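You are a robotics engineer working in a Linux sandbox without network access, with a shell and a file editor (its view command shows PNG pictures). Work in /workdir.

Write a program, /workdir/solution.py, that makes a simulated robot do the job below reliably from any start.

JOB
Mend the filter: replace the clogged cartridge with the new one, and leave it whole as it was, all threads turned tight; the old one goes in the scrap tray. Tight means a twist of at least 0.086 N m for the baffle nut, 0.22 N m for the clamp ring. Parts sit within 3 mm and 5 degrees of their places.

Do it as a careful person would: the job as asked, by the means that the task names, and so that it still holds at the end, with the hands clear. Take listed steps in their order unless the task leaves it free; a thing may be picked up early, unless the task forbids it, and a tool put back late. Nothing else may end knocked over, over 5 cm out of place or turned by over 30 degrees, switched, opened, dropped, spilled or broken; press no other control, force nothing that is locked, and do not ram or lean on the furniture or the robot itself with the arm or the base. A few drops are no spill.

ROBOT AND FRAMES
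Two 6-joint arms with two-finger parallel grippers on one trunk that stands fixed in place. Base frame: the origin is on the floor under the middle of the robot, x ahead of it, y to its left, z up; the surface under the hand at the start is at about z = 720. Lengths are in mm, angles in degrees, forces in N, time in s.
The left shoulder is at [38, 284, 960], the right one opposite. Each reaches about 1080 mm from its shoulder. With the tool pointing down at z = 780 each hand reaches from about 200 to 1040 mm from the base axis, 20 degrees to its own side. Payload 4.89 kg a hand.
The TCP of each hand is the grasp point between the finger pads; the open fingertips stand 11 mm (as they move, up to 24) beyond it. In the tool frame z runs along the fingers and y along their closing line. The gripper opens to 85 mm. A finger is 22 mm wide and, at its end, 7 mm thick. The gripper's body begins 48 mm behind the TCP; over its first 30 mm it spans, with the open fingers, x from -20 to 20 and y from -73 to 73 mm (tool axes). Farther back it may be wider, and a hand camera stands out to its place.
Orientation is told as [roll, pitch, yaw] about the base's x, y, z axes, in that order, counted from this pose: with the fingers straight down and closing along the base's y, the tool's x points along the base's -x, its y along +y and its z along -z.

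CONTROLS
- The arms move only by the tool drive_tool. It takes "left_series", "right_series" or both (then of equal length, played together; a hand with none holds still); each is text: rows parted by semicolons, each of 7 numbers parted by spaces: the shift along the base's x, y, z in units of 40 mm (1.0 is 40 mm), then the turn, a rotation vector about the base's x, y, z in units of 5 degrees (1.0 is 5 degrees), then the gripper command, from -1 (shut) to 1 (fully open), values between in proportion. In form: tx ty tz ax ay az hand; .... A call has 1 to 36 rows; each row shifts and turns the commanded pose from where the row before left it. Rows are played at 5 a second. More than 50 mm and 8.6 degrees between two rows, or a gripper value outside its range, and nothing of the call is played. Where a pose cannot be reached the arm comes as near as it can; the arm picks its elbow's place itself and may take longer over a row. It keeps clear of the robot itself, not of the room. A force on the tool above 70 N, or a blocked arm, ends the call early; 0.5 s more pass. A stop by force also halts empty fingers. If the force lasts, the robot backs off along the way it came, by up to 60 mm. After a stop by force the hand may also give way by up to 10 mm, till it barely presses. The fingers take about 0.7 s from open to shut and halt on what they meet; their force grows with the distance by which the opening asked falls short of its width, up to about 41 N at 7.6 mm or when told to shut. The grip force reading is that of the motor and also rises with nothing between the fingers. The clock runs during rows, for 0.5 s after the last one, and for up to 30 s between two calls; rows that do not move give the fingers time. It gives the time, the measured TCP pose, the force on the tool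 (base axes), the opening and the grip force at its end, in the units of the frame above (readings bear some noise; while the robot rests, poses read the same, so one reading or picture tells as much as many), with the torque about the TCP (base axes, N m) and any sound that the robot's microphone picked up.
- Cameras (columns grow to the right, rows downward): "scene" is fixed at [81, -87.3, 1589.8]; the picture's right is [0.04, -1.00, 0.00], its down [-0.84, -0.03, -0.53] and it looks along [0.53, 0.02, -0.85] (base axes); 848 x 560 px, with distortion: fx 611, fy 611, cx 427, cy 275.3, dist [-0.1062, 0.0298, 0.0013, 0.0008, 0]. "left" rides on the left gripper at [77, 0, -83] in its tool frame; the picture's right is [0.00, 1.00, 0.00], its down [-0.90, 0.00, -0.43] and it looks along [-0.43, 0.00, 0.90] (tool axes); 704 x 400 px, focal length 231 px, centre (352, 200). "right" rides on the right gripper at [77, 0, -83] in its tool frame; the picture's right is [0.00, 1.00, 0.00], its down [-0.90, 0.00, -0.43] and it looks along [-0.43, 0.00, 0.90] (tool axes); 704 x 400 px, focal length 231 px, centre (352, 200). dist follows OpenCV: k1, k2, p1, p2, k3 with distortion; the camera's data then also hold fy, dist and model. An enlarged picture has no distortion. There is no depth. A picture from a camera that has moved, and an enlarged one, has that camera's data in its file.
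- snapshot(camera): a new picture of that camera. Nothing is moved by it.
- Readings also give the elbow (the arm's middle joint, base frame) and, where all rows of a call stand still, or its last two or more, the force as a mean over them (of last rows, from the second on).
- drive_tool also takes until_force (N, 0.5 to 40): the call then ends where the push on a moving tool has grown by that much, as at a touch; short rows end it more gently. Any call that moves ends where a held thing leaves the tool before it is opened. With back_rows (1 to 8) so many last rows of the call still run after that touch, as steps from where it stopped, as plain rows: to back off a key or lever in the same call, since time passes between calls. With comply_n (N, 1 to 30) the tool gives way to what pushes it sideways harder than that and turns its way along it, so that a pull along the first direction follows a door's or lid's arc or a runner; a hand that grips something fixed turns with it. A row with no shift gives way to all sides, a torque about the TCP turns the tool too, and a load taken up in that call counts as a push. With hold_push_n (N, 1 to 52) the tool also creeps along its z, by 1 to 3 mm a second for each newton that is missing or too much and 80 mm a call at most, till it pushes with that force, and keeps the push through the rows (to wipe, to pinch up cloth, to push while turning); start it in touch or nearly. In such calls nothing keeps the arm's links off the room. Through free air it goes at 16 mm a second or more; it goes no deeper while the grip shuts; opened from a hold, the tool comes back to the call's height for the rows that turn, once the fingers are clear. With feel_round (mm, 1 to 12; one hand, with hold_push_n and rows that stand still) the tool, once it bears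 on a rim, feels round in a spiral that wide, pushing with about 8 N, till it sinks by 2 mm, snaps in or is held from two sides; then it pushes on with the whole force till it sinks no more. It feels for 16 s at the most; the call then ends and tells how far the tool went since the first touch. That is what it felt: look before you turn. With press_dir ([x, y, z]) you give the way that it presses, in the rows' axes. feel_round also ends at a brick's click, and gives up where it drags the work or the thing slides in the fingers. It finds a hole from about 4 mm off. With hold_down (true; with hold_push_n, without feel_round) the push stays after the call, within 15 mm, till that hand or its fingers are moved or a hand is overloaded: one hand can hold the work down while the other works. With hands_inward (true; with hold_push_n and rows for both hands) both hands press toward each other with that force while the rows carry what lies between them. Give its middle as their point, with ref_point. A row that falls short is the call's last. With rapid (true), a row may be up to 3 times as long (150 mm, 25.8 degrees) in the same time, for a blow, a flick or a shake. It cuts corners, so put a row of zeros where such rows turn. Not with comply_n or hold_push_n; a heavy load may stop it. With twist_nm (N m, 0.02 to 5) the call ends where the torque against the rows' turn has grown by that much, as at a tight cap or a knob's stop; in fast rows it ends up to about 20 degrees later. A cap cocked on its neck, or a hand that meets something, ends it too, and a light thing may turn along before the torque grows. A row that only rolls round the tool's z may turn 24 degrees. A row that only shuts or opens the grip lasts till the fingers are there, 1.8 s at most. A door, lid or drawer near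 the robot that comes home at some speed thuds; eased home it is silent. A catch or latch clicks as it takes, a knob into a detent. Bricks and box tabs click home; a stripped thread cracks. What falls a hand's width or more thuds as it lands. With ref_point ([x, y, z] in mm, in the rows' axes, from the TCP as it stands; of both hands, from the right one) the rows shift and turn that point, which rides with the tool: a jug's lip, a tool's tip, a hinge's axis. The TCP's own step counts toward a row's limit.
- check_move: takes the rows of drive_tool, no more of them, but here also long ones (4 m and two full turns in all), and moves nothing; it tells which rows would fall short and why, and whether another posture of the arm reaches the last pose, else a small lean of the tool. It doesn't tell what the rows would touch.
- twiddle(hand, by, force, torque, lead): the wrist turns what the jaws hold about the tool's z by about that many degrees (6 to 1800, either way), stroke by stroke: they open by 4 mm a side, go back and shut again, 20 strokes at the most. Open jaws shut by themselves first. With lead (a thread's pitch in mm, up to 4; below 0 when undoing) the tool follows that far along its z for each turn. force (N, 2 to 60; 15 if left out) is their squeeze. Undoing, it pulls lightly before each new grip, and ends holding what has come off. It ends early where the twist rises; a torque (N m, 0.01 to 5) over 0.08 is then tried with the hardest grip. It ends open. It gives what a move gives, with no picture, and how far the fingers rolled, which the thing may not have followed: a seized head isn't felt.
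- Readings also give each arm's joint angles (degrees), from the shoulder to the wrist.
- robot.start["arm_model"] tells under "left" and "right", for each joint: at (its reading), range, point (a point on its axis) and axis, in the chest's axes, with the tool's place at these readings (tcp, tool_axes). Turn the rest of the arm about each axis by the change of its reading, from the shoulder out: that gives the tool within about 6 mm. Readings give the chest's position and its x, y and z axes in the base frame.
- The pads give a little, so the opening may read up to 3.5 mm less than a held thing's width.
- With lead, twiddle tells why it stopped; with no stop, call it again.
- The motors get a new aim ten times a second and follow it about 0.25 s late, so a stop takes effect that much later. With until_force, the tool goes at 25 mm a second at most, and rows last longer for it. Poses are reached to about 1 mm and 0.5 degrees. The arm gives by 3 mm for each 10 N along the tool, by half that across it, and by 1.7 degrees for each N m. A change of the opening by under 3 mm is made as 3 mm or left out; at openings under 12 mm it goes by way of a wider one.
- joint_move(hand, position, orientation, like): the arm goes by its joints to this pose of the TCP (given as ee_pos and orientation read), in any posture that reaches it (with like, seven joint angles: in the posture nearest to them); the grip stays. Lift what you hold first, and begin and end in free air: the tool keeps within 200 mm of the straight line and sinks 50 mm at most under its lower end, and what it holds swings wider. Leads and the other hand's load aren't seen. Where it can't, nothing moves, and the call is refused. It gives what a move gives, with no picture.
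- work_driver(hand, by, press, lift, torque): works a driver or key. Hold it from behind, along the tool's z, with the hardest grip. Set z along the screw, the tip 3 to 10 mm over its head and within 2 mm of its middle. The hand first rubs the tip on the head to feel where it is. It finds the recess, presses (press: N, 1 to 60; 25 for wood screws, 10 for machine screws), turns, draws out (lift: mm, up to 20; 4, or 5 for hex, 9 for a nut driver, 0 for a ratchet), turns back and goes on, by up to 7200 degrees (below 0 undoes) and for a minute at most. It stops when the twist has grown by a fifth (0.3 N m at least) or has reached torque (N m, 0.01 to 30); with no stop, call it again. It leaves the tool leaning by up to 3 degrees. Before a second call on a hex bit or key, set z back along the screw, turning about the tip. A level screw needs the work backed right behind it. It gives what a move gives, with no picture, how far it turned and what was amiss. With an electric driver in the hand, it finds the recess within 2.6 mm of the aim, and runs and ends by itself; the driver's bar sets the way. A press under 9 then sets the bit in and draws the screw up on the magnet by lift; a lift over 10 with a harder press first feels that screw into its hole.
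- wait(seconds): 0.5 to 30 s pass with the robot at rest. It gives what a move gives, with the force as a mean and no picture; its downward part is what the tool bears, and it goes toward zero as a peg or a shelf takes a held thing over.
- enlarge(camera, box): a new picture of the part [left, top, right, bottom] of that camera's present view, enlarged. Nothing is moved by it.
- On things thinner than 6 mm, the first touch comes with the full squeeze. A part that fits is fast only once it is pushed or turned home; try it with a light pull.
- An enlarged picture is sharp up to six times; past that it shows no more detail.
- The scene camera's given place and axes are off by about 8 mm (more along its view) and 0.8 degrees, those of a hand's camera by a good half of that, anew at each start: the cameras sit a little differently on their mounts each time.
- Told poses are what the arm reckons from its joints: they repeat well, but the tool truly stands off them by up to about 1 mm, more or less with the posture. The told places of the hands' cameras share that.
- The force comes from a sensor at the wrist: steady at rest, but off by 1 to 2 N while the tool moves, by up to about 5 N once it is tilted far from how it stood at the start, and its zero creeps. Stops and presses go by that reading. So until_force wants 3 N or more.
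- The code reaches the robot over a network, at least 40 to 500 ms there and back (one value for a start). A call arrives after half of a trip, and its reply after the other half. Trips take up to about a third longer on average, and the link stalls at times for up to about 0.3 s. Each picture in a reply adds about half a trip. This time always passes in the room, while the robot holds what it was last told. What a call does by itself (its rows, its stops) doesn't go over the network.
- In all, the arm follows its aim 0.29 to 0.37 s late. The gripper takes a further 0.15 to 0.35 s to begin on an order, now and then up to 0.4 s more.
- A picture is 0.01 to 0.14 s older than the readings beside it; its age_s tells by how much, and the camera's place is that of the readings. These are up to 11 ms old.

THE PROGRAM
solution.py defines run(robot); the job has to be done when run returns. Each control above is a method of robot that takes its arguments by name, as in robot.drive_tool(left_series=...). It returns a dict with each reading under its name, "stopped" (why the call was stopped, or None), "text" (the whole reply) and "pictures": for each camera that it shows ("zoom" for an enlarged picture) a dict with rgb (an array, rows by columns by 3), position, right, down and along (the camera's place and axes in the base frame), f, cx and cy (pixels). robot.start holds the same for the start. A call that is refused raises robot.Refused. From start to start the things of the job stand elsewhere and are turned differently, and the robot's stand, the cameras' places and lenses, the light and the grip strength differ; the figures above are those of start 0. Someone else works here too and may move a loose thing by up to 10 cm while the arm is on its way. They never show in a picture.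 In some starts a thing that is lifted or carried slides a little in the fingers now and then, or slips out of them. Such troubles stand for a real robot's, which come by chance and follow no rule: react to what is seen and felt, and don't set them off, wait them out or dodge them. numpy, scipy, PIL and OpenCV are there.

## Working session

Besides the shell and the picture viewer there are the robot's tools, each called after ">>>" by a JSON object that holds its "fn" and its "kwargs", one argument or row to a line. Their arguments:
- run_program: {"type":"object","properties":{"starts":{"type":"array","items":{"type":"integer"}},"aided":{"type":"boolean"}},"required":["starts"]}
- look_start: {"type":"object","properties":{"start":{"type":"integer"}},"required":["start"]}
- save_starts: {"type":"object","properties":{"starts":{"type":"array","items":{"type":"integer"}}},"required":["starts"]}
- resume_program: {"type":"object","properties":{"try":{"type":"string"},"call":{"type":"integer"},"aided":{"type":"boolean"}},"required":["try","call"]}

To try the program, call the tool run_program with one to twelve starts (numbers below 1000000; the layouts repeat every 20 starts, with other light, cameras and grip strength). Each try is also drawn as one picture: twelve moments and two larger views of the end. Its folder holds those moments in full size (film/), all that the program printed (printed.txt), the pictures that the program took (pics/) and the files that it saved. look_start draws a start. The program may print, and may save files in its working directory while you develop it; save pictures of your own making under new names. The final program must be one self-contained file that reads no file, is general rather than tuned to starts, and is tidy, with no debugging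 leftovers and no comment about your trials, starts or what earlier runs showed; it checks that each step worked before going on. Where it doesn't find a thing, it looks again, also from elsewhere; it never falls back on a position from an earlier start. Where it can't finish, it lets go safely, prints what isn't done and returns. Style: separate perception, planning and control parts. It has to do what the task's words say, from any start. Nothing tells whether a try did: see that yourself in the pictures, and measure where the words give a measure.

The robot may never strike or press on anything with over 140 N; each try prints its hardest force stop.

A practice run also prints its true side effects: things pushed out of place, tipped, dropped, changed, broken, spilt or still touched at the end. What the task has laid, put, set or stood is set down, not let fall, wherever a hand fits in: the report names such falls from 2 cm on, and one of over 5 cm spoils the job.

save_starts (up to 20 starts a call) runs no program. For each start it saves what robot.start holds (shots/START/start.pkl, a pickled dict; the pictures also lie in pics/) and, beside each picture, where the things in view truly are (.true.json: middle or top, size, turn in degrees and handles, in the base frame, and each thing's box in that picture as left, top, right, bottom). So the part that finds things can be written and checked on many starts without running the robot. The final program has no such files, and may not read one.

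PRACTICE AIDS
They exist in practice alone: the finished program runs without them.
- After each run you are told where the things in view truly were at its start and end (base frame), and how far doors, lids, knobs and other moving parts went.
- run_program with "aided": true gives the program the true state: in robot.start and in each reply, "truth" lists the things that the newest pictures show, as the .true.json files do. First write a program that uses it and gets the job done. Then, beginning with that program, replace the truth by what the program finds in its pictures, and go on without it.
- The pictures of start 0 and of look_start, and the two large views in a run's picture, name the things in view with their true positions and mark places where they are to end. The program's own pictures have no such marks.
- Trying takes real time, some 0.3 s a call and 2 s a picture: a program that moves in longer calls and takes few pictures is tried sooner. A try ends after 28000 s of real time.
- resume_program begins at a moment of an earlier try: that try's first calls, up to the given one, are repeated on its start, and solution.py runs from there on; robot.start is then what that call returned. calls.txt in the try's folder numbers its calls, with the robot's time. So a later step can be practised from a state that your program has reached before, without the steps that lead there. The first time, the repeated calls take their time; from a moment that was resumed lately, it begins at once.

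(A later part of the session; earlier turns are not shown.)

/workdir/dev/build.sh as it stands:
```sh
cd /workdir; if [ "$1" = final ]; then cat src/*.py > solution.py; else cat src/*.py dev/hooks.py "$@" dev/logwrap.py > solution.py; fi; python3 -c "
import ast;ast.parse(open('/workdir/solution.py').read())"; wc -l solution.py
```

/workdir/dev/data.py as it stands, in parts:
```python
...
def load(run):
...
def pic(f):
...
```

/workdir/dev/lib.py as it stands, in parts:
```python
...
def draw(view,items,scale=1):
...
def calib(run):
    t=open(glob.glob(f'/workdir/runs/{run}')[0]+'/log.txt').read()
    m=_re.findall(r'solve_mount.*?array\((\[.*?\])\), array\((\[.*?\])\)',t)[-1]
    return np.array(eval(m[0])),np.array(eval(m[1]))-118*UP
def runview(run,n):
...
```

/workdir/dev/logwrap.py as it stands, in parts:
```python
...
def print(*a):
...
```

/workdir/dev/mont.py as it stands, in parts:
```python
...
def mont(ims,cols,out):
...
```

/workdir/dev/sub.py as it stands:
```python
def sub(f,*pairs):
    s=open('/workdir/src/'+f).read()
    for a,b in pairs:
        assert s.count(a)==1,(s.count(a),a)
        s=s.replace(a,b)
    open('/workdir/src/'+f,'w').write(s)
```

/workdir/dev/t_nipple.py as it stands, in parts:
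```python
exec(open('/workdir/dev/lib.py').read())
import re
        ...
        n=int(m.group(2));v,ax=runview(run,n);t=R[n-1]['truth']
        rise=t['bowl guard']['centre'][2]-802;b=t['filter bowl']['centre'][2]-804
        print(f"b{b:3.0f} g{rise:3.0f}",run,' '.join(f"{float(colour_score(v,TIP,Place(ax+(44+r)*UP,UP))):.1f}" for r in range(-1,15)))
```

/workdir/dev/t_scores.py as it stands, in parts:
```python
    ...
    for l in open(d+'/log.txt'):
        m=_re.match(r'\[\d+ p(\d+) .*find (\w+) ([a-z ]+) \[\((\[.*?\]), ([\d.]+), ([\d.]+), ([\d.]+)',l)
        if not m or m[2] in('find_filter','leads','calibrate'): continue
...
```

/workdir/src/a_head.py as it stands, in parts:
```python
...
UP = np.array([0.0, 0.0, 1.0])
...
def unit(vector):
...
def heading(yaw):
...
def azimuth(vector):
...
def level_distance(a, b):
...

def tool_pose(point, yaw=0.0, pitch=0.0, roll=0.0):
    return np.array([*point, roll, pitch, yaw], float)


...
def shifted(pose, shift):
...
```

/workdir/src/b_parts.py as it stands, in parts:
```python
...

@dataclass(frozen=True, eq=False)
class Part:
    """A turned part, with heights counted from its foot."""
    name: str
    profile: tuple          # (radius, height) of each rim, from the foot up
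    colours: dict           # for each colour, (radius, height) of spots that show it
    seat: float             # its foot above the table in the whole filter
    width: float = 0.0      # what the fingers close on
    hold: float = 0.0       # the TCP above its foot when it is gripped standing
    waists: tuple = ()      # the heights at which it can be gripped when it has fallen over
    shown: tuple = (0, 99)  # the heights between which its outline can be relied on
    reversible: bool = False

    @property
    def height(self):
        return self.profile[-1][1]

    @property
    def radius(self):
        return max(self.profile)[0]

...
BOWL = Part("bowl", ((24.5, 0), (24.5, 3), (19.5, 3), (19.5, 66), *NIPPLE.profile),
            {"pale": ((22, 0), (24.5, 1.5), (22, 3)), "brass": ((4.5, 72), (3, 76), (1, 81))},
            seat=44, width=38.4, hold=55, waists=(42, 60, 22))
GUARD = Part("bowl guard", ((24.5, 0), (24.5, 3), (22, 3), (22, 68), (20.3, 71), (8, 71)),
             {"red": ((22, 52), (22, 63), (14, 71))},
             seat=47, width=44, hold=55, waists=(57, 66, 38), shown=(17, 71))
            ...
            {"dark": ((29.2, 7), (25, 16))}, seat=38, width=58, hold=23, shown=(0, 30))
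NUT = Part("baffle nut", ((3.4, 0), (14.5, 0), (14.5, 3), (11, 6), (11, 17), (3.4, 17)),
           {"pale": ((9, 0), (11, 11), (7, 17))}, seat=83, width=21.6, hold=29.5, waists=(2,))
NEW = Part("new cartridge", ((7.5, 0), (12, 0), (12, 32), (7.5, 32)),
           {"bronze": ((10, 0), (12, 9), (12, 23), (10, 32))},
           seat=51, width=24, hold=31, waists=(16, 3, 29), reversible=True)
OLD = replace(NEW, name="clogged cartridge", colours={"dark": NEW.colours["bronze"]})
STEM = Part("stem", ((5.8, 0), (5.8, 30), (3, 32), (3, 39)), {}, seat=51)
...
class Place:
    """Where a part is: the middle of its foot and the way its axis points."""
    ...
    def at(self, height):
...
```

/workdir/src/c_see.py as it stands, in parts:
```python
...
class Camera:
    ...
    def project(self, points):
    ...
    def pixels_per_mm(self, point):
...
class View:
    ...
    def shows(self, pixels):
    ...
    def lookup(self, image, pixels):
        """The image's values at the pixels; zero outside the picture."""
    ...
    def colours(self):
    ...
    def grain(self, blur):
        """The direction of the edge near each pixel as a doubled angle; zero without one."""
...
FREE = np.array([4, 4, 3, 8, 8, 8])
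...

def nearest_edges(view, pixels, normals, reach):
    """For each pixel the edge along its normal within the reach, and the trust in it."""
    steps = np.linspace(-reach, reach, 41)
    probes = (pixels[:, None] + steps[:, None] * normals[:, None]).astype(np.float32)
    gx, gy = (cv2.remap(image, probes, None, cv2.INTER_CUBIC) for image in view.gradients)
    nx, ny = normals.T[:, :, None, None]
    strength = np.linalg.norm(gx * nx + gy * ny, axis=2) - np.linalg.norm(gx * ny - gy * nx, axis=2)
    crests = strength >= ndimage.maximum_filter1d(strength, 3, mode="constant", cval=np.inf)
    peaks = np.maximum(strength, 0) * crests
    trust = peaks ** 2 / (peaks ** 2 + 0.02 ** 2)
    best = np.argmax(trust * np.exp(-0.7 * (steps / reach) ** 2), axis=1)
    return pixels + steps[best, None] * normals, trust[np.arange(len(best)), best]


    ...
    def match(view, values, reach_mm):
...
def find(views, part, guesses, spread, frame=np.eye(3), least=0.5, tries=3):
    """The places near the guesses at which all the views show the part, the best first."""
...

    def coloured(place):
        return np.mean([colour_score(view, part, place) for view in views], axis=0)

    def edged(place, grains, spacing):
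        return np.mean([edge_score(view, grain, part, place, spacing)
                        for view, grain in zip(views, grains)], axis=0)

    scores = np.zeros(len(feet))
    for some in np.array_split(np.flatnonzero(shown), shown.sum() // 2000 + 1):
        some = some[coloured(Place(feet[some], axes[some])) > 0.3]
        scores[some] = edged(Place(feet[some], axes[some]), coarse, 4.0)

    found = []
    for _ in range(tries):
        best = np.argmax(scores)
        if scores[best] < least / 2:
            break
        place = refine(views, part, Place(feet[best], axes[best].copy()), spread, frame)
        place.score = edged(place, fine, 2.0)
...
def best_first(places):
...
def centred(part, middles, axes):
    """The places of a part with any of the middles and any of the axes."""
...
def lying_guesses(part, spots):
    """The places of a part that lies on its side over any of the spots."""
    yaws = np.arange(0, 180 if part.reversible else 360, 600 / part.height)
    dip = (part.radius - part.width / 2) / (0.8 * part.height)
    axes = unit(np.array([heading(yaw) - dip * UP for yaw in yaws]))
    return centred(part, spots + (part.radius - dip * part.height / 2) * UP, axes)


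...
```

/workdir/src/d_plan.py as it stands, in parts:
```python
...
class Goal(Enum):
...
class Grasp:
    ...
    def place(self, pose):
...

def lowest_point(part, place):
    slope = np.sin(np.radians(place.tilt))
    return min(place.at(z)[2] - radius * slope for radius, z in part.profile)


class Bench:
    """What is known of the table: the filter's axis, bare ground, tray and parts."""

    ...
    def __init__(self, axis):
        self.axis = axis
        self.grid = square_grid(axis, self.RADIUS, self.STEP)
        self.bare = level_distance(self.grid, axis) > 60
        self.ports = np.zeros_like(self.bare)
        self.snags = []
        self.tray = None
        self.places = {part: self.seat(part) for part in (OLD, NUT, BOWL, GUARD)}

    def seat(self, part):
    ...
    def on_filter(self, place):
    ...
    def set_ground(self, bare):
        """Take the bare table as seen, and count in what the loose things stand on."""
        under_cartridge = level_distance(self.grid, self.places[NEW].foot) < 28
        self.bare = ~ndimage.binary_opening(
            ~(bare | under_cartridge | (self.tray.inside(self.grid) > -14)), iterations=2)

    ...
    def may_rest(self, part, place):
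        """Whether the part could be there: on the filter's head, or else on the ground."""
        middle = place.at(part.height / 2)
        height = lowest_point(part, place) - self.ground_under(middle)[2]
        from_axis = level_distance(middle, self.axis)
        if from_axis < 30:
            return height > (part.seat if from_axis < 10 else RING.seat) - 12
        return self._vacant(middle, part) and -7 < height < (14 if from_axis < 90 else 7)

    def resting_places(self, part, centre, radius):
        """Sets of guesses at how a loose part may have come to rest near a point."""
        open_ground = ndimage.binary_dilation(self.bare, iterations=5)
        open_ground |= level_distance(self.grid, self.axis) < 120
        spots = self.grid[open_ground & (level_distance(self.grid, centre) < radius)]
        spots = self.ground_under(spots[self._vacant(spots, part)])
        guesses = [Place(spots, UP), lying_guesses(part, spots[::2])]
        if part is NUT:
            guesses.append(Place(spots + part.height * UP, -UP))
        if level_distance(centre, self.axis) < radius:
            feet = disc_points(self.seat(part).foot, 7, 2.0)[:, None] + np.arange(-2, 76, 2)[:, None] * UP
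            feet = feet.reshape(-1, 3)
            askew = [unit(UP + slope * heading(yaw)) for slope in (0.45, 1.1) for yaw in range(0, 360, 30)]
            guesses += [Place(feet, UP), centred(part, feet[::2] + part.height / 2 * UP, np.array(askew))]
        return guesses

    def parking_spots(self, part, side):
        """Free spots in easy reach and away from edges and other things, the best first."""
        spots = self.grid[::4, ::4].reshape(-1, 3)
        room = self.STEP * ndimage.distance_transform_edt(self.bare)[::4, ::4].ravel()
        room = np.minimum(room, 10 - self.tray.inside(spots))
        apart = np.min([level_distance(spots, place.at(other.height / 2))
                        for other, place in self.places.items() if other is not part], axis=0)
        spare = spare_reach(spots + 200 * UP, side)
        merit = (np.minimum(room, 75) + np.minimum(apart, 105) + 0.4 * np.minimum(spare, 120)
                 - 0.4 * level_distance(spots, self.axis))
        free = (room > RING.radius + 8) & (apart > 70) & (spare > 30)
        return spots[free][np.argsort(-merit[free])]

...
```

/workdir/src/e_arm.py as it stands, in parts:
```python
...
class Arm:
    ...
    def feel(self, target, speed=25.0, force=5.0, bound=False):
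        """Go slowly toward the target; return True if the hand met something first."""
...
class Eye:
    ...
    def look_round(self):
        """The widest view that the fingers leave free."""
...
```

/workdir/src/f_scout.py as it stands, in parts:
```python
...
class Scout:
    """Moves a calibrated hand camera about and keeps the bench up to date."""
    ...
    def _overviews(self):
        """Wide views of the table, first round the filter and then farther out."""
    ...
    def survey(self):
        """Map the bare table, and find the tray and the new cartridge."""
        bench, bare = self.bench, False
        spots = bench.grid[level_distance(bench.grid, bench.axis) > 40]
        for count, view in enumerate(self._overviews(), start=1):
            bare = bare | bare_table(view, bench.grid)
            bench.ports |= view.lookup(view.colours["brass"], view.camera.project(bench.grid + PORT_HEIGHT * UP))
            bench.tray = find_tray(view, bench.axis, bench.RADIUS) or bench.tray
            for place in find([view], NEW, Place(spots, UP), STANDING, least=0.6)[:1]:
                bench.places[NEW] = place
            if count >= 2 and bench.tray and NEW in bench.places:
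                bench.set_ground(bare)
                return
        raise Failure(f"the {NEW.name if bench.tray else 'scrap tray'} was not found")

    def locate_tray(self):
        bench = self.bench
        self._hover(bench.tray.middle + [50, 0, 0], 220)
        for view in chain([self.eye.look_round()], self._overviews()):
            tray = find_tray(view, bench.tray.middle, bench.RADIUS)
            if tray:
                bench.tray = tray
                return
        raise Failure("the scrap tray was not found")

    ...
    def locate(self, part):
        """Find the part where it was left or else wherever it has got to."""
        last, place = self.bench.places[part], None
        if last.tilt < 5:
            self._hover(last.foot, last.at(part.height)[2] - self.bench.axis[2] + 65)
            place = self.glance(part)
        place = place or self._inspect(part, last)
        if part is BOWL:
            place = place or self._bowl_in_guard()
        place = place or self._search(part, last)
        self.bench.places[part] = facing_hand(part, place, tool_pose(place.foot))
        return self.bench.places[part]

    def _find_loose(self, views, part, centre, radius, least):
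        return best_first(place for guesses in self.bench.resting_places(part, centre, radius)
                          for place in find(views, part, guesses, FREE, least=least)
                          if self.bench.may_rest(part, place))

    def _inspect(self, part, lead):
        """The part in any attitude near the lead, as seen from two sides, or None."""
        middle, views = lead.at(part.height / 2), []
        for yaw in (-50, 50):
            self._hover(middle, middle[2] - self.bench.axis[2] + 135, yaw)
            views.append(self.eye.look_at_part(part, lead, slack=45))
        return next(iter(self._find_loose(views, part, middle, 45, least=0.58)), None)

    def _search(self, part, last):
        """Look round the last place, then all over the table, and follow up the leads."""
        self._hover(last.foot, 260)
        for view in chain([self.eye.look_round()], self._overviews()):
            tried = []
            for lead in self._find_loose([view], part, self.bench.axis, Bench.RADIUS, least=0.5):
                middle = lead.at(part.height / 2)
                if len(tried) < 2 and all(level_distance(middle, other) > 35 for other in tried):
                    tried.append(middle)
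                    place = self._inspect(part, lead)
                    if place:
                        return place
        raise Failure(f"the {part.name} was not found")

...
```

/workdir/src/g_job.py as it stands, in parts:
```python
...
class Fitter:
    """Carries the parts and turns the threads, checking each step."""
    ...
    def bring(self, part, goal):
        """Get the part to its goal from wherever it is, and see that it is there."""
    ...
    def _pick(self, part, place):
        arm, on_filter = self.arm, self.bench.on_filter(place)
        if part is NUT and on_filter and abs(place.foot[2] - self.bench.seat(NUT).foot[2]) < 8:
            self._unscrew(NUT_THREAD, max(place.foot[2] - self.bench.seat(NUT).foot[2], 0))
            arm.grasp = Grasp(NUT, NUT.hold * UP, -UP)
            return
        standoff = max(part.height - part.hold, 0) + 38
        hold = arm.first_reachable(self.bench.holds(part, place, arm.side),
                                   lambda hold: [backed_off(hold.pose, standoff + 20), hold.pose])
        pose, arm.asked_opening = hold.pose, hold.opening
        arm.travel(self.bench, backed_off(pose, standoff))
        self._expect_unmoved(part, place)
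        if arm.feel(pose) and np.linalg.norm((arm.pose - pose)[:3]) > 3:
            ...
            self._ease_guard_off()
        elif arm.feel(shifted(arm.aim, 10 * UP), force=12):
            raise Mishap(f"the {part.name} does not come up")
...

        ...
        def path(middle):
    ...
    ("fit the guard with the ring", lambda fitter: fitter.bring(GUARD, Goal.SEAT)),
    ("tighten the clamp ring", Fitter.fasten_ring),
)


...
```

View /workdir/dev/m.png

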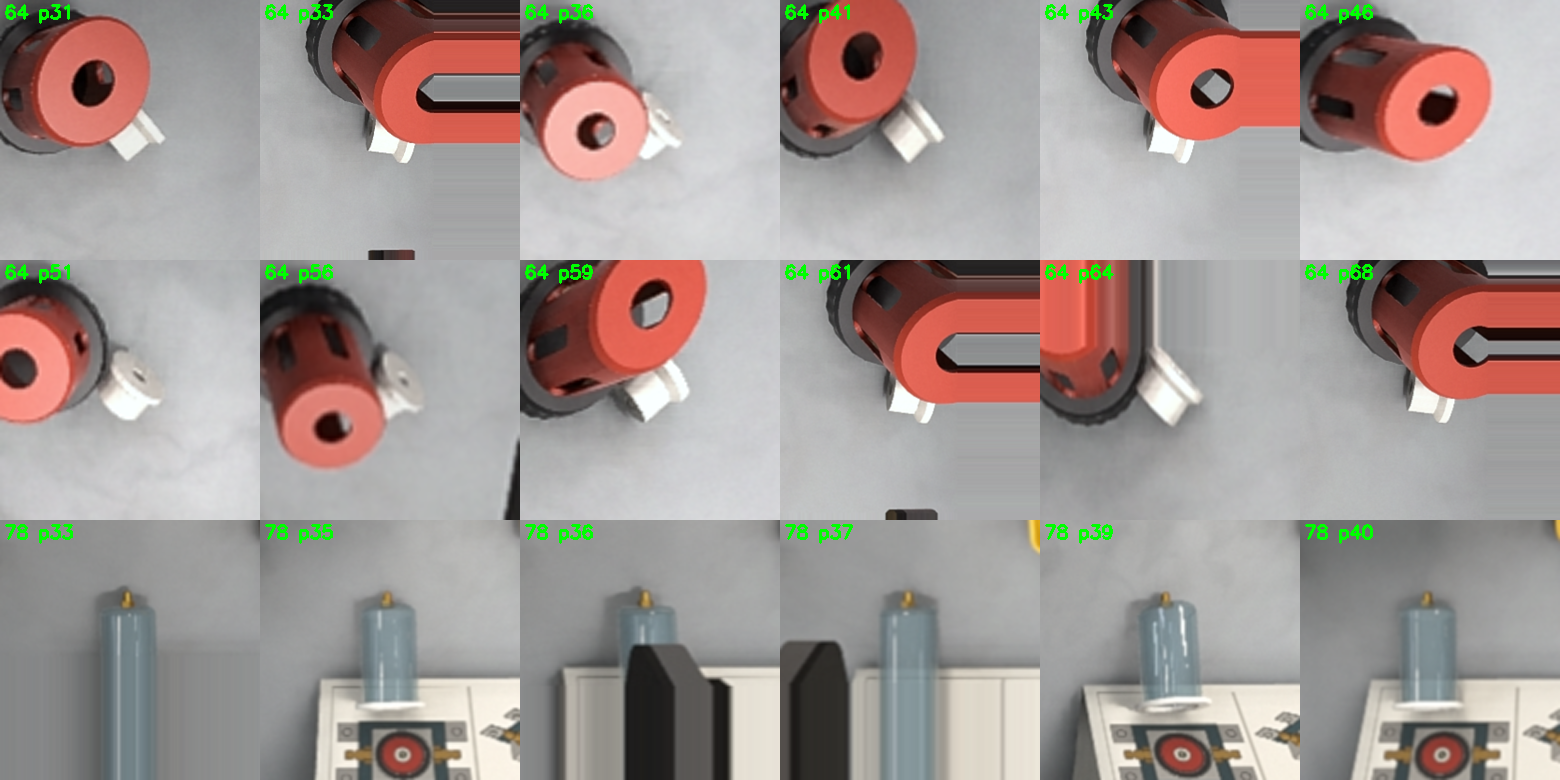

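```bash
cd /workdir && cat > dev/bench_lib.py <<'E'
exec(open('/workdir/dev/lib.py').read())
TN={'bowl guard':'bowl guard','bowl':'filter bowl','baffle nut':'baffle nut','clogged cartridge':'clogged cartridge','new cartridge':'new cartridge'}
PN={p.name:p for p in (BOWL,GUARD,NUT,NEW,OLD)}
def make_bench(run):
    log=open(f'/workdir/runs/{run}/log.txt').read()
    after=log[log.rindex('solve_mount'):]
    ns=[int(n) for n in _re.findall(r'p(\d+) \d+s\]\s+find_tray',after)][:2]
    views=[runview(run,n)[0] for n in ns]; b=Bench(calib(run)[1])
    s=Scout.__new__(Scout); s.bench=b; s._overviews=lambda: iter(views); s.survey()
    return s
def set_places(s,truth,part):
    for p in PN.values():
        t=truth.get(TN[p.name])
        if t and p is not part: s.bench.places[p]=Place(np.array(t['centre'])-p.height/2*UP,UP)
def episodes(run):
    """('inspect',part,[n1,n2]) and ('wide',part,[n])"""
    L=load(run); lines=open(f'/workdir/runs/{run}/log.txt').read().split('\n'); out=[]; insp=set()
    for l in lines:
        m=_re.match(r'\[\d+ p(\d+) .*> _inspect\s+([a-z ]+?)\s*$',l)
        if m: n=int(m[1]); out.append(('inspect',PN[m[2]],[n+1,n+2])); insp|={n+1,n+2}
    for i,l in enumerate(lines):
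        m=_re.match(r'\[\d+ p(\d+) .*> _search\s+([a-z ]+?)\s*$',l)
        if m:
            e=next(x for x in lines[i+1:] if _re.search(r'> (?!_inspect)|Stopped|cpu',x)); e=int(_re.match(r'\[\d+ p(\d+)',e)[1])
            out+=[('wide',PN[m[2]],[n]) for n in range(int(m[1])+1,e+1) if n not in insp]
    return L,[o for o in out if o[2][-1]<=len(L)]
def meet(views):
    A=0;b=0
    for v in views:
        c=v.camera; d=unit(np.append((np.array(v.rgb.shape[1::-1])/2-c.centre)/c.focal,1)@c.axes); P=np.eye(3)-np.outer(d,d); A=A+P; b=b+P@c.eye
    return np.linalg.solve(A,b)
RUNS=[os.path.basename(d) for d in sorted(glob.glob('/workdir/runs/0[2-9][0-9]_*')) if os.path.basename(d)>='023' and os.path.exists(d+'/log.txt') and '_inspect' in open(d+'/log.txt').read()]
E
cat > dev/t_inspect.py <<'E'
exec(open('/workdir/dev/bench_lib.py').read())
from multiprocessing import Pool
cv2.setNumThreads(1)
def one(run):
    L,E=episodes(run); s=make_bench(run); res=[]
    for kind,part,ns in E:
        if kind!='inspect' or (len(sys.argv)>1 and part.name not in sys.argv[1:]): continue
        truth=L[ns[1]-1]['truth']; t=truth[TN[part.name]]; set_places(s,truth,part)
        views=[runview(run,n)[0] for n in ns]; c=meet(views); t0=time.process_time()
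        f=s._find_loose(views,part,c,45,least=0.35)
        err=np.linalg.norm(f[0].at(part.height/2)-t['centre']) if f else 99
        dt=abs(f[0].tilt-t['tilt']) if f else 99
        if f and part.reversible: dt=min(dt,abs(180-f[0].tilt-t['tilt']))
        res.append(dict(run=run,n=ns[0],part=part.name,near=float(level_distance(c,t['centre'])),tilt=t['tilt'],z=t['centre'][2],score=float(f[0].score) if f else 0,err=float(err),dt=float(dt),cpu=time.process_time()-t0))
    return res
with Pool(2) as p: R=sum(p.map(one,RUNS,1),[])
pickle.dump(R,open('/tmp/insp.pkl','wb'))
for name in PN:
    r=[x for x in R if x['part']==name]
    if not r: continue
    ok=lambda x:x['err']<4 and x['dt']<12
    print(name,'cpu',round(np.mean([x['cpu'] for x in r]),1),round(max(x['cpu'] for x in r),1))
    print('  true',sorted(round(x['score'],2) for x in r if ok(x))[:14],sum(map(ok,r)))
    print('  false(absent)',sorted((round(x['score'],2) for x in r if not ok(x) and x['near']>45),reverse=True)[:8])
    for x in r:
        if not ok(x) and x['near']<=45: print('  miss',*(round(v,2) if isinstance(v,float) else v for k,v in x.items() if k not in('part','cpu')))
E
export OMP_NUM_THREADS=1 OPENBLAS_NUM_THREADS=1; time python3 dev/t_inspect.py
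```

```text
bowl cpu 1.6 3.7
  true [0.43, 0.45, 0.48, 0.5, 0.51, 0.51, 0.51, 0.63, 0.64, 0.64, 0.65, 0.65, 0.66, 0.66] 22
  false(absent) [0, 0, 0, 0, 0, 0, 0, 0]
  miss 027_start77 28 25.81 43 837.0 0 99.0 99.0
  miss 027_start80 27 28.47 44 837.0 0 99.0 99.0
  miss 027_start80 34 13.04 44 837.0 0 99.0 99.0
bowl guard cpu 1.2 2.3
  true [0.55, 0.66, 0.66, 0.7, 0.71, 0.71, 0.73, 0.77, 0.79, 0.8, 0.8, 0.81, 0.82, 0.83] 27
  false(absent) [0, 0, 0, 0, 0, 0, 0, 0]
  miss 026_start63 22 4.03 0 758.0 0 99.0 99.0
  miss 027_start63 22 7.36 60 759.0 0.4 20.52 37.03
  miss 027_start63 25 11.31 60 759.0 0.42 15.88 27.76
  miss 027_start63 28 12.33 60 759.0 0.43 18.59 28.62
  miss 027_start63 31 11.73 60 759.0 0.46 14.22 35.32
  miss 027_start63 36 7.3 60 759.0 0.41 17.74 31.4
  miss 027_start63 39 15.68 60 759.0 0.44 16.62 31.69
  miss 027_start85 31 3.44 85 747.0 0.6 4.79 1.49
  miss 027_start85 34 8.11 85 747.0 0.53 5.87 4.55
baffle nut cpu 2.1 3.7
  true [0.56, 0.57, 0.57, 0.57, 0.57, 0.58, 0.58, 0.59, 0.6, 0.61, 0.61, 0.61, 0.61, 0.69] 33
  false(absent) [0.87, 0.45, 0.44, 0.44, 0.43, 0.42, 0.42, 0.41]
  miss 026_start67 27 1.88 0 812.0 0.36 6.35 3.51
  miss 026_start67 30 3.88 0 812.0 0 99.0 99.0
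  miss 026_start68 30 0.37 0 812.0 0.37 6.28 3.71
  miss 027_start85 55 0.4 0 812.0 0.37 5.1 3.02
new cartridge cpu 0.8 2.3
  true [0.68, 0.68, 0.68, 0.68, 0.69, 0.69, 0.69, 0.71, 0.73, 0.76, 0.77, 0.78, 0.78, 0.78] 53
  false(absent) [0.41, 0.4, 0.37, 0, 0, 0, 0, 0]
  miss 024_start46 57 7.01 64 738.0 0.58 4.75 16.67
  miss 024_start51 101 40.43 159 812.0 0 99.0 99.0
clogged cartridge cpu 0.9 1.7
  true [0.64, 0.68, 0.74, 0.75, 0.75, 0.75, 0.75, 0.76, 0.76, 0.77, 0.8, 0.8, 0.81, 0.81] 22
  false(absent) [0.44, 0.44, 0.43, 0.42, 0.39, 0.38]
real	4m5.915s
user	7m34.520s
sys	0m16.297s
```

```bash
cd /workdir && python3 - <<'E'
exec(open('dev/sub.py').read())
sub('b_parts.py',('''    reversible: bool = False
''','''    contrast: float = 1.0   # how plainly its outline shows when it lies about
    reversible: bool = False
'''),('''seat=44, width=38.4, hold=55, waists=(42, 60, 22))''','''seat=44, width=38.4, hold=55, waists=(42, 60, 22), contrast=0.72)'''))
sub('a_head.py',('''def tool_pose(''','''def directions(tilts, step):
    """Unit vectors at each of the tilts from upright, all round and a step of degrees apart."""
    return np.array([np.sin(tilt) * heading(yaw) + np.cos(tilt) * UP for tilt in np.radians(tilts)
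                     for yaw in np.linspace(0, 360, int(360 * np.sin(tilt) / step) + 2)[1:]])


def tool_pose('''))
sub('c_see.py',('''def nearest_edges(''','''def near_its_colours(view, part, place, scale):
    """A quick test of many places: whether each of the part's colours shows thereabouts."""
    near = True
    for colour, spots in part.colours.items():
        radius, z = np.mean(spots, axis=0)
        around = ndimage.maximum_filter(view.colours[colour], int(2 * radius * scale) + 3)
        near = near & view.lookup(around, view.camera.project(place.at(z)))
    return near


def nearest_edges('''),
('''    scores = np.zeros(len(feet))
    for some in''','''    scores = np.zeros(len(feet))
    for view, scale in zip(views, scales):
        shown &= near_its_colours(view, part, Place(feet, axes), scale)
    for some in'''),
('''    """The places of a part that lies on its side over any of the spots."""
    yaws = np.arange(0, 180 if part.reversible else 360, 600 / part.height)
    dip = (part.radius - part.width / 2) / (0.8 * part.height)
    axes = unit(np.array([heading(yaw) - dip * UP for yaw in yaws]))
    return centred(part, spots + (part.radius - dip * part.height / 2) * UP, axes)
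''','''    """Sets of places of a part on its side over any of the spots: flat, or propped up."""
    flat = 90 + np.degrees((part.radius - part.width / 2) / (0.9 * part.height))
    step = 1000 / part.height
    for tilt in flat + step * np.arange(0 if part.reversible else -(32 // step), 32 // step + 1):
        axes = directions([tilt], 0.6 * step)
        drop = lowest_point(part, Place(-axes[0] * part.height / 2, axes[0]))
        yield centred(part, spots - drop * UP, axes)
'''))
sub('d_plan.py',('''def lowest_point(part, place):
    slope = np.sin(np.radians(place.tilt))
    return min(place.at(z)[2] - radius * slope for radius, z in part.profile)


''',''),
('lying_guesses(part, spots[::2])]','*lying_guesses(part, spots[::2])]'),
('''            feet = feet.reshape(-1, 3)
            askew = [unit(UP + slope * heading(yaw)) for slope in (0.45, 1.1) for yaw in range(0, 360, 30)]
            guesses += [Place(feet, UP), centred(part, feet[::2] + part.height / 2 * UP, np.array(askew))]
''','''            step = min(800 / part.height, 25)
            askew = directions(np.arange(step, 56, step), step)
            guesses += [Place(feet, UP), Place(feet.reshape(-1, 1, 3)[::2], askew)]
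'''),
('''        if from_axis < 30:
            return height''','''        if from_axis < 30 or self.on_filter(place):
            return height'''))
sub('b_parts.py',('''@dataclass
class Tray:''','''def lowest_point(part, place):
    slope = np.sin(np.radians(place.tilt))
    return min(place.at(z)[2] - radius * slope for radius, z in part.profile)


@dataclass
class Tray:'''))
sub('f_scout.py',('FREE, least=least)','FREE, least=least * part.contrast)'),('45, least=0.58)','45, least=0.52)'))
sub('g_job.py',('''        elif arm.feel(shifted(arm.aim, 10 * UP), force=12):''','''        elif arm.feel(shifted(arm.aim, 10 * (place.axis if on_filter and place.tilt < 60 else UP)), force=12):'''))
E
cat > dev/t_wide.py <<'E'
exec(open('/workdir/dev/bench_lib.py').read())
from multiprocessing import Pool
cv2.setNumThreads(1)
def one(run):
    L,E=episodes(run); s=make_bench(run); res=[]
    for kind,part,ns in E:
        if kind!='wide' or (len(sys.argv)>1 and part.name not in sys.argv[1:]): continue
        truth=L[ns[0]-1]['truth']; t=truth[TN[part.name]]; set_places(s,truth,part)
        v=runview(run,ns[0])[0]; t0=time.process_time()
        if not v.shows(v.camera.project(np.array(t['centre']))): continue
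        f=s._find_loose([v],part,s.bench.axis,340,least=0.35); u=[]
        for p in f:
            if all(level_distance(p.at(part.height/2),q.at(part.height/2))>35 for q in u): u.append(p)
        res.append(f"{part.name} {run} p{ns[0]} {t['centre']} t{t['tilt']} cpu{time.process_time()-t0:.0f}: "+' '.join(f"{'*' if level_distance(p.at(part.height/2),t['centre'])<35 else ''}{p.score:.2f}" for p in u[:6]))
    return res
with Pool(2) as p: R=sum(p.map(one,RUNS,1),[])
print('\n'.join(sorted(R)).replace('.0,',',').replace('_start','_'))
E
export OMP_NUM_THREADS=1 OPENBLAS_NUM_THREADS=1; time python3 dev/t_inspect.py
```

```text
bowl cpu 2.7 17.9
  true [0.5, 0.51, 0.51, 0.53, 0.55, 0.63, 0.64, 0.64, 0.64, 0.64, 0.65, 0.65, 0.65, 0.65] 25
  false(absent) [0.37, 0.28, 0.26, 0, 0, 0, 0, 0]
bowl guard cpu 4.5 7.5
  true [0.52, 0.53, 0.54, 0.59, 0.66, 0.67, 0.69, 0.69, 0.69, 0.69, 0.7, 0.71, 0.77, 0.77] 32
  false(absent) [0, 0, 0, 0, 0, 0, 0, 0]
  miss 026_start63 22 4.03 0 758.0 0 99.0 99.0
  miss 027_start62 48 2.63 86 746.0 0.61 6.55 8.22
  miss 027_start85 24 4.98 97 745.0 0.71 5.56 12.42
  miss 027_start85 36 3.91 85 747.0 0.67 5.04 10.34
baffle nut cpu 1.9 3.5
  true [0.4, 0.42, 0.46, 0.57, 0.57, 0.58, 0.58, 0.58, 0.61, 0.61, 0.61, 0.61, 0.61, 0.69] 33
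  false(absent) [0.87, 0.49, 0.45, 0.45, 0.43, 0.42, 0.42, 0.41]
  miss 026_start67 27 1.88 0 812.0 0.36 6.35 3.51
  miss 026_start67 30 3.88 0 812.0 0 99.0 99.0
  miss 026_start68 30 0.37 0 812.0 0.37 6.28 3.71
  miss 027_start85 55 0.4 0 812.0 0.37 5.1 3.02
new cartridge cpu 1.0 2.0
  true [0.67, 0.68, 0.68, 0.68, 0.68, 0.69, 0.69, 0.71, 0.73, 0.76, 0.77, 0.77, 0.78, 0.78] 54
  false(absent) [0.4, 0.4, 0.39, 0.39, 0, 0, 0, 0]
  miss 024_start51 101 40.43 159 812.0 0 99.0 99.0
clogged cartridge cpu 1.7 2.7
  true [0.51, 0.63, 0.67, 0.73, 0.74, 0.74, 0.74, 0.75, 0.75, 0.76, 0.77, 0.8, 0.81, 0.81] 22
  false(absent) [0.43, 0.43, 0.4, 0.37, 0.36, 0]
real	5m56.543s
user	10m52.460s
sys	0m18.618s
```

```bash
cd /workdir && export OMP_NUM_THREADS=1 OPENBLAS_NUM_THREADS=1; time python3 dev/t_wide.py > /tmp/wide.txt; cat /tmp/wide.txt | sed 's/baffle //; s/ cartridge//; s/\.0\]/]/'
```

```text
nut 023_34 p28 [817, -101, 728] t0 cpu11: 0.66 0.59 *0.59 0.47 0.46
nut 023_34 p37 [817, -101, 728] t0 cpu10: 0.66 0.58 0.58 *0.56 0.50 0.42
nut 026_60 p29 [585, -199, 728] t0 cpu9: *0.87 0.71 0.48 0.36
nut 026_62 p36 [650, 125, 733] t104 cpu6: 0.64 0.52
nut 026_62 p51 [650, 125, 733] t104 cpu8: 0.74 *0.60 0.55 0.50 0.49 0.44
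nut 026_67 p29 [583, -89, 812] t0 cpu8: *0.67 0.59 0.54 0.48
nut 026_68 p32 [464, -30, 733] t104 cpu9: 0.68 *0.59 0.51 0.50 0.50
nut 027_64 p31 [522, 111, 732] t104 cpu9: 0.66 0.58 0.52 0.46
nut 027_68 p37 [510, -21, 730] t172 cpu9: *0.88 0.69 0.51 0.49 0.42
nut 027_70 p33 [509, 63, 728] t180 cpu8: *0.96 0.60 0.49 0.41
nut 027_75 p32 [584, 85, 728] t0 cpu8: *0.72 0.67 0.53 0.47
nut 027_85 p57 [583, -18, 812] t0 cpu9: 0.89 0.79 *0.71
bowl 024_40 p25 [549, -6, 760] t0 cpu20: 0.50 0.35 0.32
bowl 026_61 p27 [514, -9, 741] t95 cpu21: *0.59 0.47 0.45
bowl 026_61 p67 [418, -125, 741] t95 cpu4: *0.59 0.57 0.26
bowl 026_63 p27 [525, 49, 760] t0 cpu19: 0.49 0.32 0.27
bowl 026_65 p25 [521, -85, 741] t95 cpu20: *0.62 0.37 0.35
bowl 026_77 p35 [738, -78, 741] t95 cpu19: *0.58 0.40 0.35 0.33 0.33
bowl 027_65 p25 [503, 73, 760] t0 cpu20: 0.43 0.32
bowl 027_66 p27 [573, 19, 741] t95 cpu27: *0.58 0.42 0.36 0.36 0.33
bowl 027_66 p37 [506, 111, 741] t95 cpu22: *0.49 0.44 0.37 0.33 0.26
bowl 027_75 p25 [637, -72, 760] t0 cpu20: *0.77 0.48 0.30 0.30
bowl 027_77 p30 [675, -104, 837] t43 cpu20: *0.45 0.42 0.37 0.29
bowl 027_78 p33 [785, 17, 750] t120 cpu28: 0.43 0.39 0.39 0.36
bowl 027_80 p29 [567, -66, 837] t44 cpu21: *0.50 0.45 0.32
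bowl guard 026_62 p21 [646, 3, 755] t0 cpu5: *0.96
bowl guard 026_63 p21 [524, 49, 758] t0 cpu4: 0.52 0.36
bowl guard 026_68 p21 [523, 37, 755] t0 cpu5: *0.92 0.40
bowl guard 026_77 p21 [538, -49, 743] t92 cpu6: *0.90
bowl guard 027_62 p23 [618, -65, 746] t98 cpu5: *0.96
bowl guard 027_63 p21 [547, 40, 759] t60 cpu6: *0.85
bowl guard 027_68 p21 [500, -22, 745] t96 cpu5: *0.79
bowl guard 027_77 p22 [618, -2, 755] t0 cpu5: *0.90 0.45
bowl guard 027_85 p23 [479, 99, 745] t97 cpu6: *0.86
bowl guard 027_85 p33 [489, 61, 747] t85 cpu5: *0.78
clogged 026_61 p42 [702, -97, 732] t90 cpu3: *0.80 0.71 0.55 0.53
clogged 026_70 p37 [639, 68, 735] t79 cpu3: *0.69 0.64 0.59 0.36
clogged 026_74 p39 [744, 88, 732] t90 cpu3: *0.83 0.67 0.48 0.41
clogged 026_78 p38 [606, 77, 732] t90 cpu3: *0.84 0.65 0.59 0.47 0.38
clogged 027_75 p42 [655, 41, 732] t90 cpu3: *0.70 0.68 0.50 0.49 0.42
new 024_23 p49 [669, -168, 736] t180 cpu2: *0.91 0.66 0.58
new 024_40 p46 [484, 68, 732] t90 cpu1: *0.68 0.49 0.45
new 024_40 p62 [487, -32, 732] t90 cpu1: *0.83
new 024_42 p48 [865, -129, 732] t90 cpu2: *0.63 0.42 0.39
new 024_42 p58 [849, -163, 732] t90 cpu2: *0.70 0.54 0.42
new 024_44 p49 [583, -17, 787] t180 cpu2: *0.85 0.60 0.52
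new 024_46 p54 [739, 18, 738] t64 cpu2: *0.70 0.56 0.55 0.39
new 024_51 p68 [584, -7, 736] t180 cpu3: *0.87 0.74
new 024_51 p76 [582, -84, 812] t159 cpu2: *0.88 0.65 0.42 0.42 0.36
new 024_53 p49 [553, -19, 736] t180 cpu1: *0.87 0.40
new 024_53 p57 [490, -18, 732] t90 cpu2: *0.75 0.50 0.46 0.41
new 024_54 p51 [665, -68, 736] t180 cpu2: *0.81 0.56
new 024_54 p59 [536, -64, 732] t90 cpu2: *0.82 0.61 0.46 0.40
new 024_56 p46 [537, 61, 732] t90 cpu2: *0.82 0.69 0.52
new 024_56 p51 [512, 116, 732] t90 cpu2: *0.79 0.73
new 024_58 p46 [873, -66, 732] t90 cpu3: *0.78 0.68 0.53
new 024_58 p56 [808, -155, 732] t90 cpu3: 0.71 *0.64 0.52
real	4m17.796s
user	7m47.828s
sys	0m29.196s
```

```bash
cd /workdir && python3 - <<'E'
exec(open('dev/sub.py').read())
sub('c_see.py',('directions([tilt], 0.6 * step)','directions([tilt], min(0.6 * step, 20))'))
sub('d_plan.py',('''    def parking_spots(''','''    def viewing_yaw(self, part, point):
        """A yaw of the tool at which no close neighbour stands between camera and point."""
        others = [place.foot for other, place in self.places.items() if other is not part]
        nearest = min([self.axis, *others], key=lambda other: level_distance(other, point))
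        is_close = 15 < level_distance(nearest, point) < 70
        return np.clip(azimuth(nearest - point), -85, 85) if is_close else 0.0

    def parking_spots('''))
sub('f_scout.py',('''    def _find_loose(self, views, part, centre, radius, least):
        return best_first(place for guesses in self.bench.resting_places(part, centre, radius)
                          for place in find(views, part, guesses, FREE, least=least * part.contrast)
''','''    def _find_loose(self, views, part, centre, radius, least, tries):
        least *= part.contrast
        return best_first(place for guesses in self.bench.resting_places(part, centre, radius)
                          for place in find(views, part, guesses, FREE, least=least, tries=tries)
'''),
('''        for yaw in (-50, 50):''','''        for yaw in self.bench.viewing_yaw(part, middle) + np.array([-50, 50]):'''),
('45, least=0.52)','45, least=0.52, tries=4)'),
('''        for view in chain([self.eye.look_round()], self._overviews()):
            tried = []
            for lead in self._find_loose([view], part, self.bench.axis, Bench.RADIUS, least=0.5):
                middle = lead.at(part.height / 2)
                if len(tried) < 2 and all(level_distance(middle, other) > 35 for other in tried):
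''','''        tried = []
        for view in chain([self.eye.look_round()], self._overviews()):
            for lead in self._find_loose([view], part, self.bench.axis, Bench.RADIUS, least=0.48, tries=8):
                middle = lead.at(part.height / 2)
                if all(level_distance(middle, other) > 25 for other in tried):
'''))
E
sed -i 's/least=0.35)/least=0.35,tries=4)/' dev/t_inspect.py; sed -i 's/least=0.35)/least=0.35,tries=8)/' dev/t_wide.py
sed -i "s/r'> (?!_inspect)|Stopped|cpu'/r's\\\\] > (?!_inspect)|Stopped|cpu'/" dev/bench_lib.py; grep -n "Stopped" dev/bench_lib.py
export OMP_NUM_THREADS=1 OPENBLAS_NUM_THREADS=1; time python3 dev/t_inspect.py "baffle nut" "clogged cartridge"
sed -i 's/^with Pool/RUNS=[r for r in RUNS if _re.search(os.environ.get("R","."),r)]\nwith Pool/' dev/t_wide.py dev/t_inspect.py
R="027_start(64|78)" python3 dev/t_wide.py bowl "baffle nut"
```

```text
24:            e=next(x for x in lines[i+1:] if _re.search(r's\] > (?!_inspect)|Stopped|cpu',x)); e=int(_re.match(r'\[\d+ p(\d+)',e)[1])
baffle nut cpu 2.5 4.0
  true [0.51, 0.56, 0.57, 0.57, 0.57, 0.58, 0.58, 0.58, 0.58, 0.61, 0.61, 0.61, 0.62, 0.69] 33
  false(absent) [0.87, 0.49, 0.45, 0.45, 0.43, 0.42, 0.42, 0.41]
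  miss 026_start67 27 1.88 0 812.0 0.36 6.35 3.51
  miss 026_start67 30 3.88 0 812.0 0 99.0 99.0
  miss 026_start68 30 0.37 0 812.0 0.37 6.28 3.71
  miss 027_start85 55 0.4 0 812.0 0.37 5.1 3.02
clogged cartridge cpu 2.0 2.6
  true [0.51, 0.63, 0.67, 0.73, 0.74, 0.74, 0.74, 0.75, 0.75, 0.76, 0.77, 0.8, 0.81, 0.81] 22
  false(absent) [0.43, 0.43, 0.4, 0.37, 0.37, 0]
baffle nut 027_64 p31 [522, 111, 732.0] t104 cpu17: 0.66 0.58 0.52 0.47 0.46 0.44
baffle nut 027_64 p36 [522, 111, 732.0] t104 cpu17: 0.65 0.55 0.53 0.40 0.38
baffle nut 027_64 p41 [522, 111, 732.0] t104 cpu19: 0.91 0.55 0.52 0.48 0.46 0.43
baffle nut 027_64 p46 [522, 111, 732.0] t104 cpu17: 0.55 0.49 0.48 0.45 0.44 0.43
baffle nut 027_64 p51 [522, 111, 732.0] t104 cpu17: 0.65 0.60 0.49 0.49 0.48 0.42
baffle nut 027_64 p56 [522, 111, 732.0] t104 cpu9: 0.53 0.45 0.44
baffle nut 027_64 p59 [522, 111, 732.0] t104 cpu16: 0.70 0.58 0.56 0.51 0.46 0.43
baffle nut 027_64 p64 [522, 111, 732.0] t104 cpu17: 0.65 0.60 0.59 0.51 0.43 0.40
bowl 027_78 p33 [785, 17, 750.0] t120 cpu34: 0.43 0.41 0.39 0.36
bowl 027_78 p35 [785, 17, 750.0] t120 cpu32: *0.51 0.43 0.42 0.40 0.40
bowl 027_78 p36 [785, 17, 750.0] t120 cpu36: 0.45 0.36 0.34 0.33 0.31 0.27
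bowl 027_78 p37 [785, 17, 750.0] t120 cpu35: 0.44 0.38 0.37 0.30 0.28
bowl 027_78 p39 [785, 17, 750.0] t120 cpu29: *0.48 0.45 0.39 0.38 0.38
bowl 027_78 p40 [785, 17, 750.0] t120 cpu33: *0.52 0.43 0.41 0.37 0.30
real	2m48.231s
user	5m11.759s
sys	0m16.421s
```

```bash
cd /workdir && cat > /tmp/t.py <<'E'
exec(open('/workdir/dev/bench_lib.py').read())
run='027_start64'; L,E=episodes(run); s=make_bench(run); ims=[]
c=np.array([522,111,732.])
for n in (31,36,41,51,56,59):
    set_places(s,L[n-1]['truth'],NUT); v=runview(run,n)[0]
    f=s._find_loose([v],NUT,c,12,least=0.1,tries=4)
    print(n,[(p.at(8.5).round(0),round(p.tilt),round(p.score,2)) for p in f[:2]], v.camera.pixels_per_mm(c))
    p=v.camera.project(c); im=draw(v,[(NUT,x) for x in f[:1]],5); ims.append(cv2.getRectSubPix(im,(260,260),tuple(map(float,p*5))))
    g=np.abs(v.grain(.7)); ims.append(cv2.getRectSubPix(cv2.cvtColor(cv2.resize((g*255).astype(np.uint8),None,fx=5,fy=5),cv2.COLOR_GRAY2BGR),(260,260),tuple(map(float,p*5))))
mont(ims,6,'/workdir/dev/m.png')
E
python3 /tmp/t.py
```

```text
31 [(array([521., 109., 736.]), 104, np.float64(0.33)), (array([528., 116., 737.]), 104, np.float64(0.32))] 1.1864479801073549
36 [(array([524., 103., 733.]), 121, np.float64(0.26)), (array([526., 100., 734.]), 104, np.float64(0.24))] 0.792145050960942
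41 [(array([521., 109., 736.]), 104, np.float64(0.48)), (array([523., 111., 724.]), 11, np.float64(0.38))] 0.9607942358031943
51 [(array([522., 110., 733.]), 101, np.float64(0.48)), (array([527., 113., 730.]), 93, np.float64(0.34))] 0.8461118292204233
56 [(array([519., 119., 731.]), 109, np.float64(0.25)), (array([517., 115., 728.]), 160, np.float64(0.22))] 0.7045000745213991
59 [(array([520., 110., 735.]), 114, np.float64(0.31)), (array([520., 123., 732.]), 103, np.float64(0.3))] 0.9817126709104607
```

View /workdir/dev/m.png

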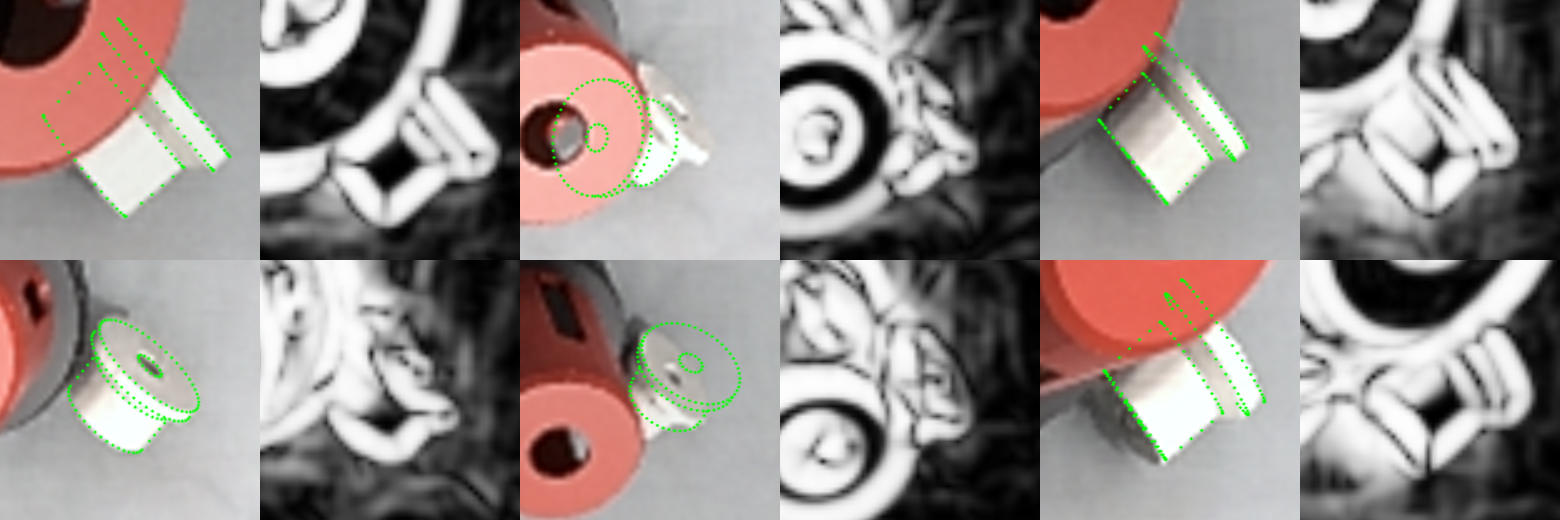

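```bash
cd /workdir && python3 - <<'E'
exec(open('dev/sub.py').read())
sub('d_plan.py',('''    def resting_places(self, part, centre, radius):
        """Sets of guesses at how a loose part may have come to rest near a point."""
        open_ground = ndimage.binary_dilation(self.bare, iterations=5)
        open_ground |= level_distance(self.grid, self.axis) < 120
        spots = self.grid[open_ground & (level_distance(self.grid, centre) < radius)]
''','''    def around(self, centre, radius):
        """The region of the grid within the radius of a point."""
        return level_distance(self.grid, centre) < radius

    def resting_places(self, part, region):
        """Sets of guesses at how a loose part may have come to rest in a region."""
        open_ground = ndimage.binary_dilation(self.bare, iterations=5) | self.around(self.axis, 120)
        spots = self.grid[open_ground & region]
'''),
('''        if level_distance(centre, self.axis) < radius:
''','''        if region[self.around(self.axis, 2)].any():
'''),
('self.bare = level_distance(self.grid, axis) > 60','self.bare = ~self.around(axis, 60)'),
('under_cartridge = level_distance(self.grid, self.places[NEW].foot) < 28','under_cartridge = self.around(self.places[NEW].foot, 28)'))
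sub('f_scout.py',('''views, part, centre, radius, least, tries):''','''views, part, region, least, tries):'''),
('resting_places(part, centre, radius)','resting_places(part, region)'),
('''        return next(iter(self._find_loose(views, part, middle, 45, least=0.52, tries=4)), None)''',
'''        found = self._find_loose(views, part, self.bench.around(middle, 45), least=0.5, tries=4)
        return next(iter(found), None)'''),
('''        tried = []
        for view in chain([self.eye.look_round()], self._overviews()):
            for lead in self._find_loose([view], part, self.bench.axis, Bench.RADIUS, least=0.48, tries=8):
                middle = lead.at(part.height / 2)
                if all(level_distance(middle, other) > 25 for other in tried):
                    tried.append(middle)
''','''        unsearched = self.bench.around(self.bench.axis, Bench.RADIUS)
        for view in chain([self.eye.look_round()], self._overviews()):
            for lead in self._find_loose([view], part, unsearched, least=0.44, tries=6):
                middle = lead.at(part.height / 2)
                if unsearched[self.bench.around(middle, 3)].any():
                    unsearched &= ~self.bench.around(middle, 28)
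'''),
('spots = bench.grid[level_distance(bench.grid, bench.axis) > 40]','spots = bench.grid[~bench.around(bench.axis, 40)]'))
E
sed -i 's/part,c,45,least/part,s.bench.around(c,45),least/' dev/t_inspect.py; sed -i 's/s.bench.axis,340,least=0.35,tries=8/s.bench.around(s.bench.axis,340),least=0.35,tries=6/' dev/t_wide.py
cat > /tmp/t.py <<'E'
exec(open('/workdir/dev/bench_lib.py').read())
for run,part,ns in (('027_start64',NUT,(31,36,41,46,51,56,59,64)),('027_start78',BOWL,range(33,41))):
    L,E=episodes(run); s=make_bench(run); t=L[ns[0]-1]['truth']; set_places(s,t,part); c=t[TN[part.name]]['centre']
    s._hover=lambda *a:None
    class E_: look_round=staticmethod(lambda: runview(run,ns[0])[0])
    s.eye=E_
    def ov():
        for n in ns[1:]: print('view',n); yield runview(run,n)[0]
    s._overviews=ov
    def ins(part,lead):
        print('  lead',lead.at(part.height/2).round(0),round(lead.score,2)); return lead if level_distance(lead.at(part.height/2),c)<35 else None
    s._inspect=ins
    try: s._search(part,s.bench.seat(part)); print('FOUND')
    except Failure as f: print(f)
E
python3 /tmp/t.py
```

```text
  lead [579. -18. 810.] 0.66
  lead [524. -38. 728.] 0.58
  lead [561. -75. 728.] 0.52
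  lead [ 640. -105.  731.] 0.47
  lead [635.   1. 732.] 0.46
  lead [718. 272. 729.] 0.44
view 36
view 41
  lead [604.  40. 733.] 0.52
  lead [744. 166. 730.] 0.48
  lead [521. 109. 736.] 0.48
FOUND
  lead [689. 226. 749.] 0.43
  lead [615. 136. 750.] 0.41
  lead [680. 137. 744.] 0.39
  lead [612. -20. 810.] 0.36
view 34
  lead [633.  67. 741.] 0.35
  lead [664. 188. 749.] 0.35
  lead [658. 158. 754.] 0.32
view 35
  lead [787.  16. 744.] 0.51
FOUND
```

```bash
cd /workdir && python3 - <<'E'
exec(open('dev/sub.py').read())
sub('b_parts.py',('contrast=0.72','contrast=0.85'))
sub('f_scout.py',('least=0.5, tries=4','least=0.53, tries=4'))
sub('g_job.py',('''    ("tighten the clamp ring", Fitter.fasten_ring),
''','''    ("tighten the clamp ring", Fitter.fasten_ring),
    ("see that the clogged cartridge is still in the tray", lambda fitter: fitter.bring(OLD, Goal.TRAY)),
'''))
import pickle
print([x for x in pickle.load(open('/tmp/insp.pkl','rb')) if x['score']>.8 and x['err']>4])
E
sh dev/build.sh
```

```text
[{'run': '027_start85', 'n': 58, 'part': 'baffle nut', 'near': 164.18906143441518, 'tilt': 0, 'z': 812.0, 'score': 0.8688554470545802, 'err': 183.37040644659476, 'dt': 0.45498754266486396, 'cpu': 2.3792795029999922}]
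1711 solution.py
```

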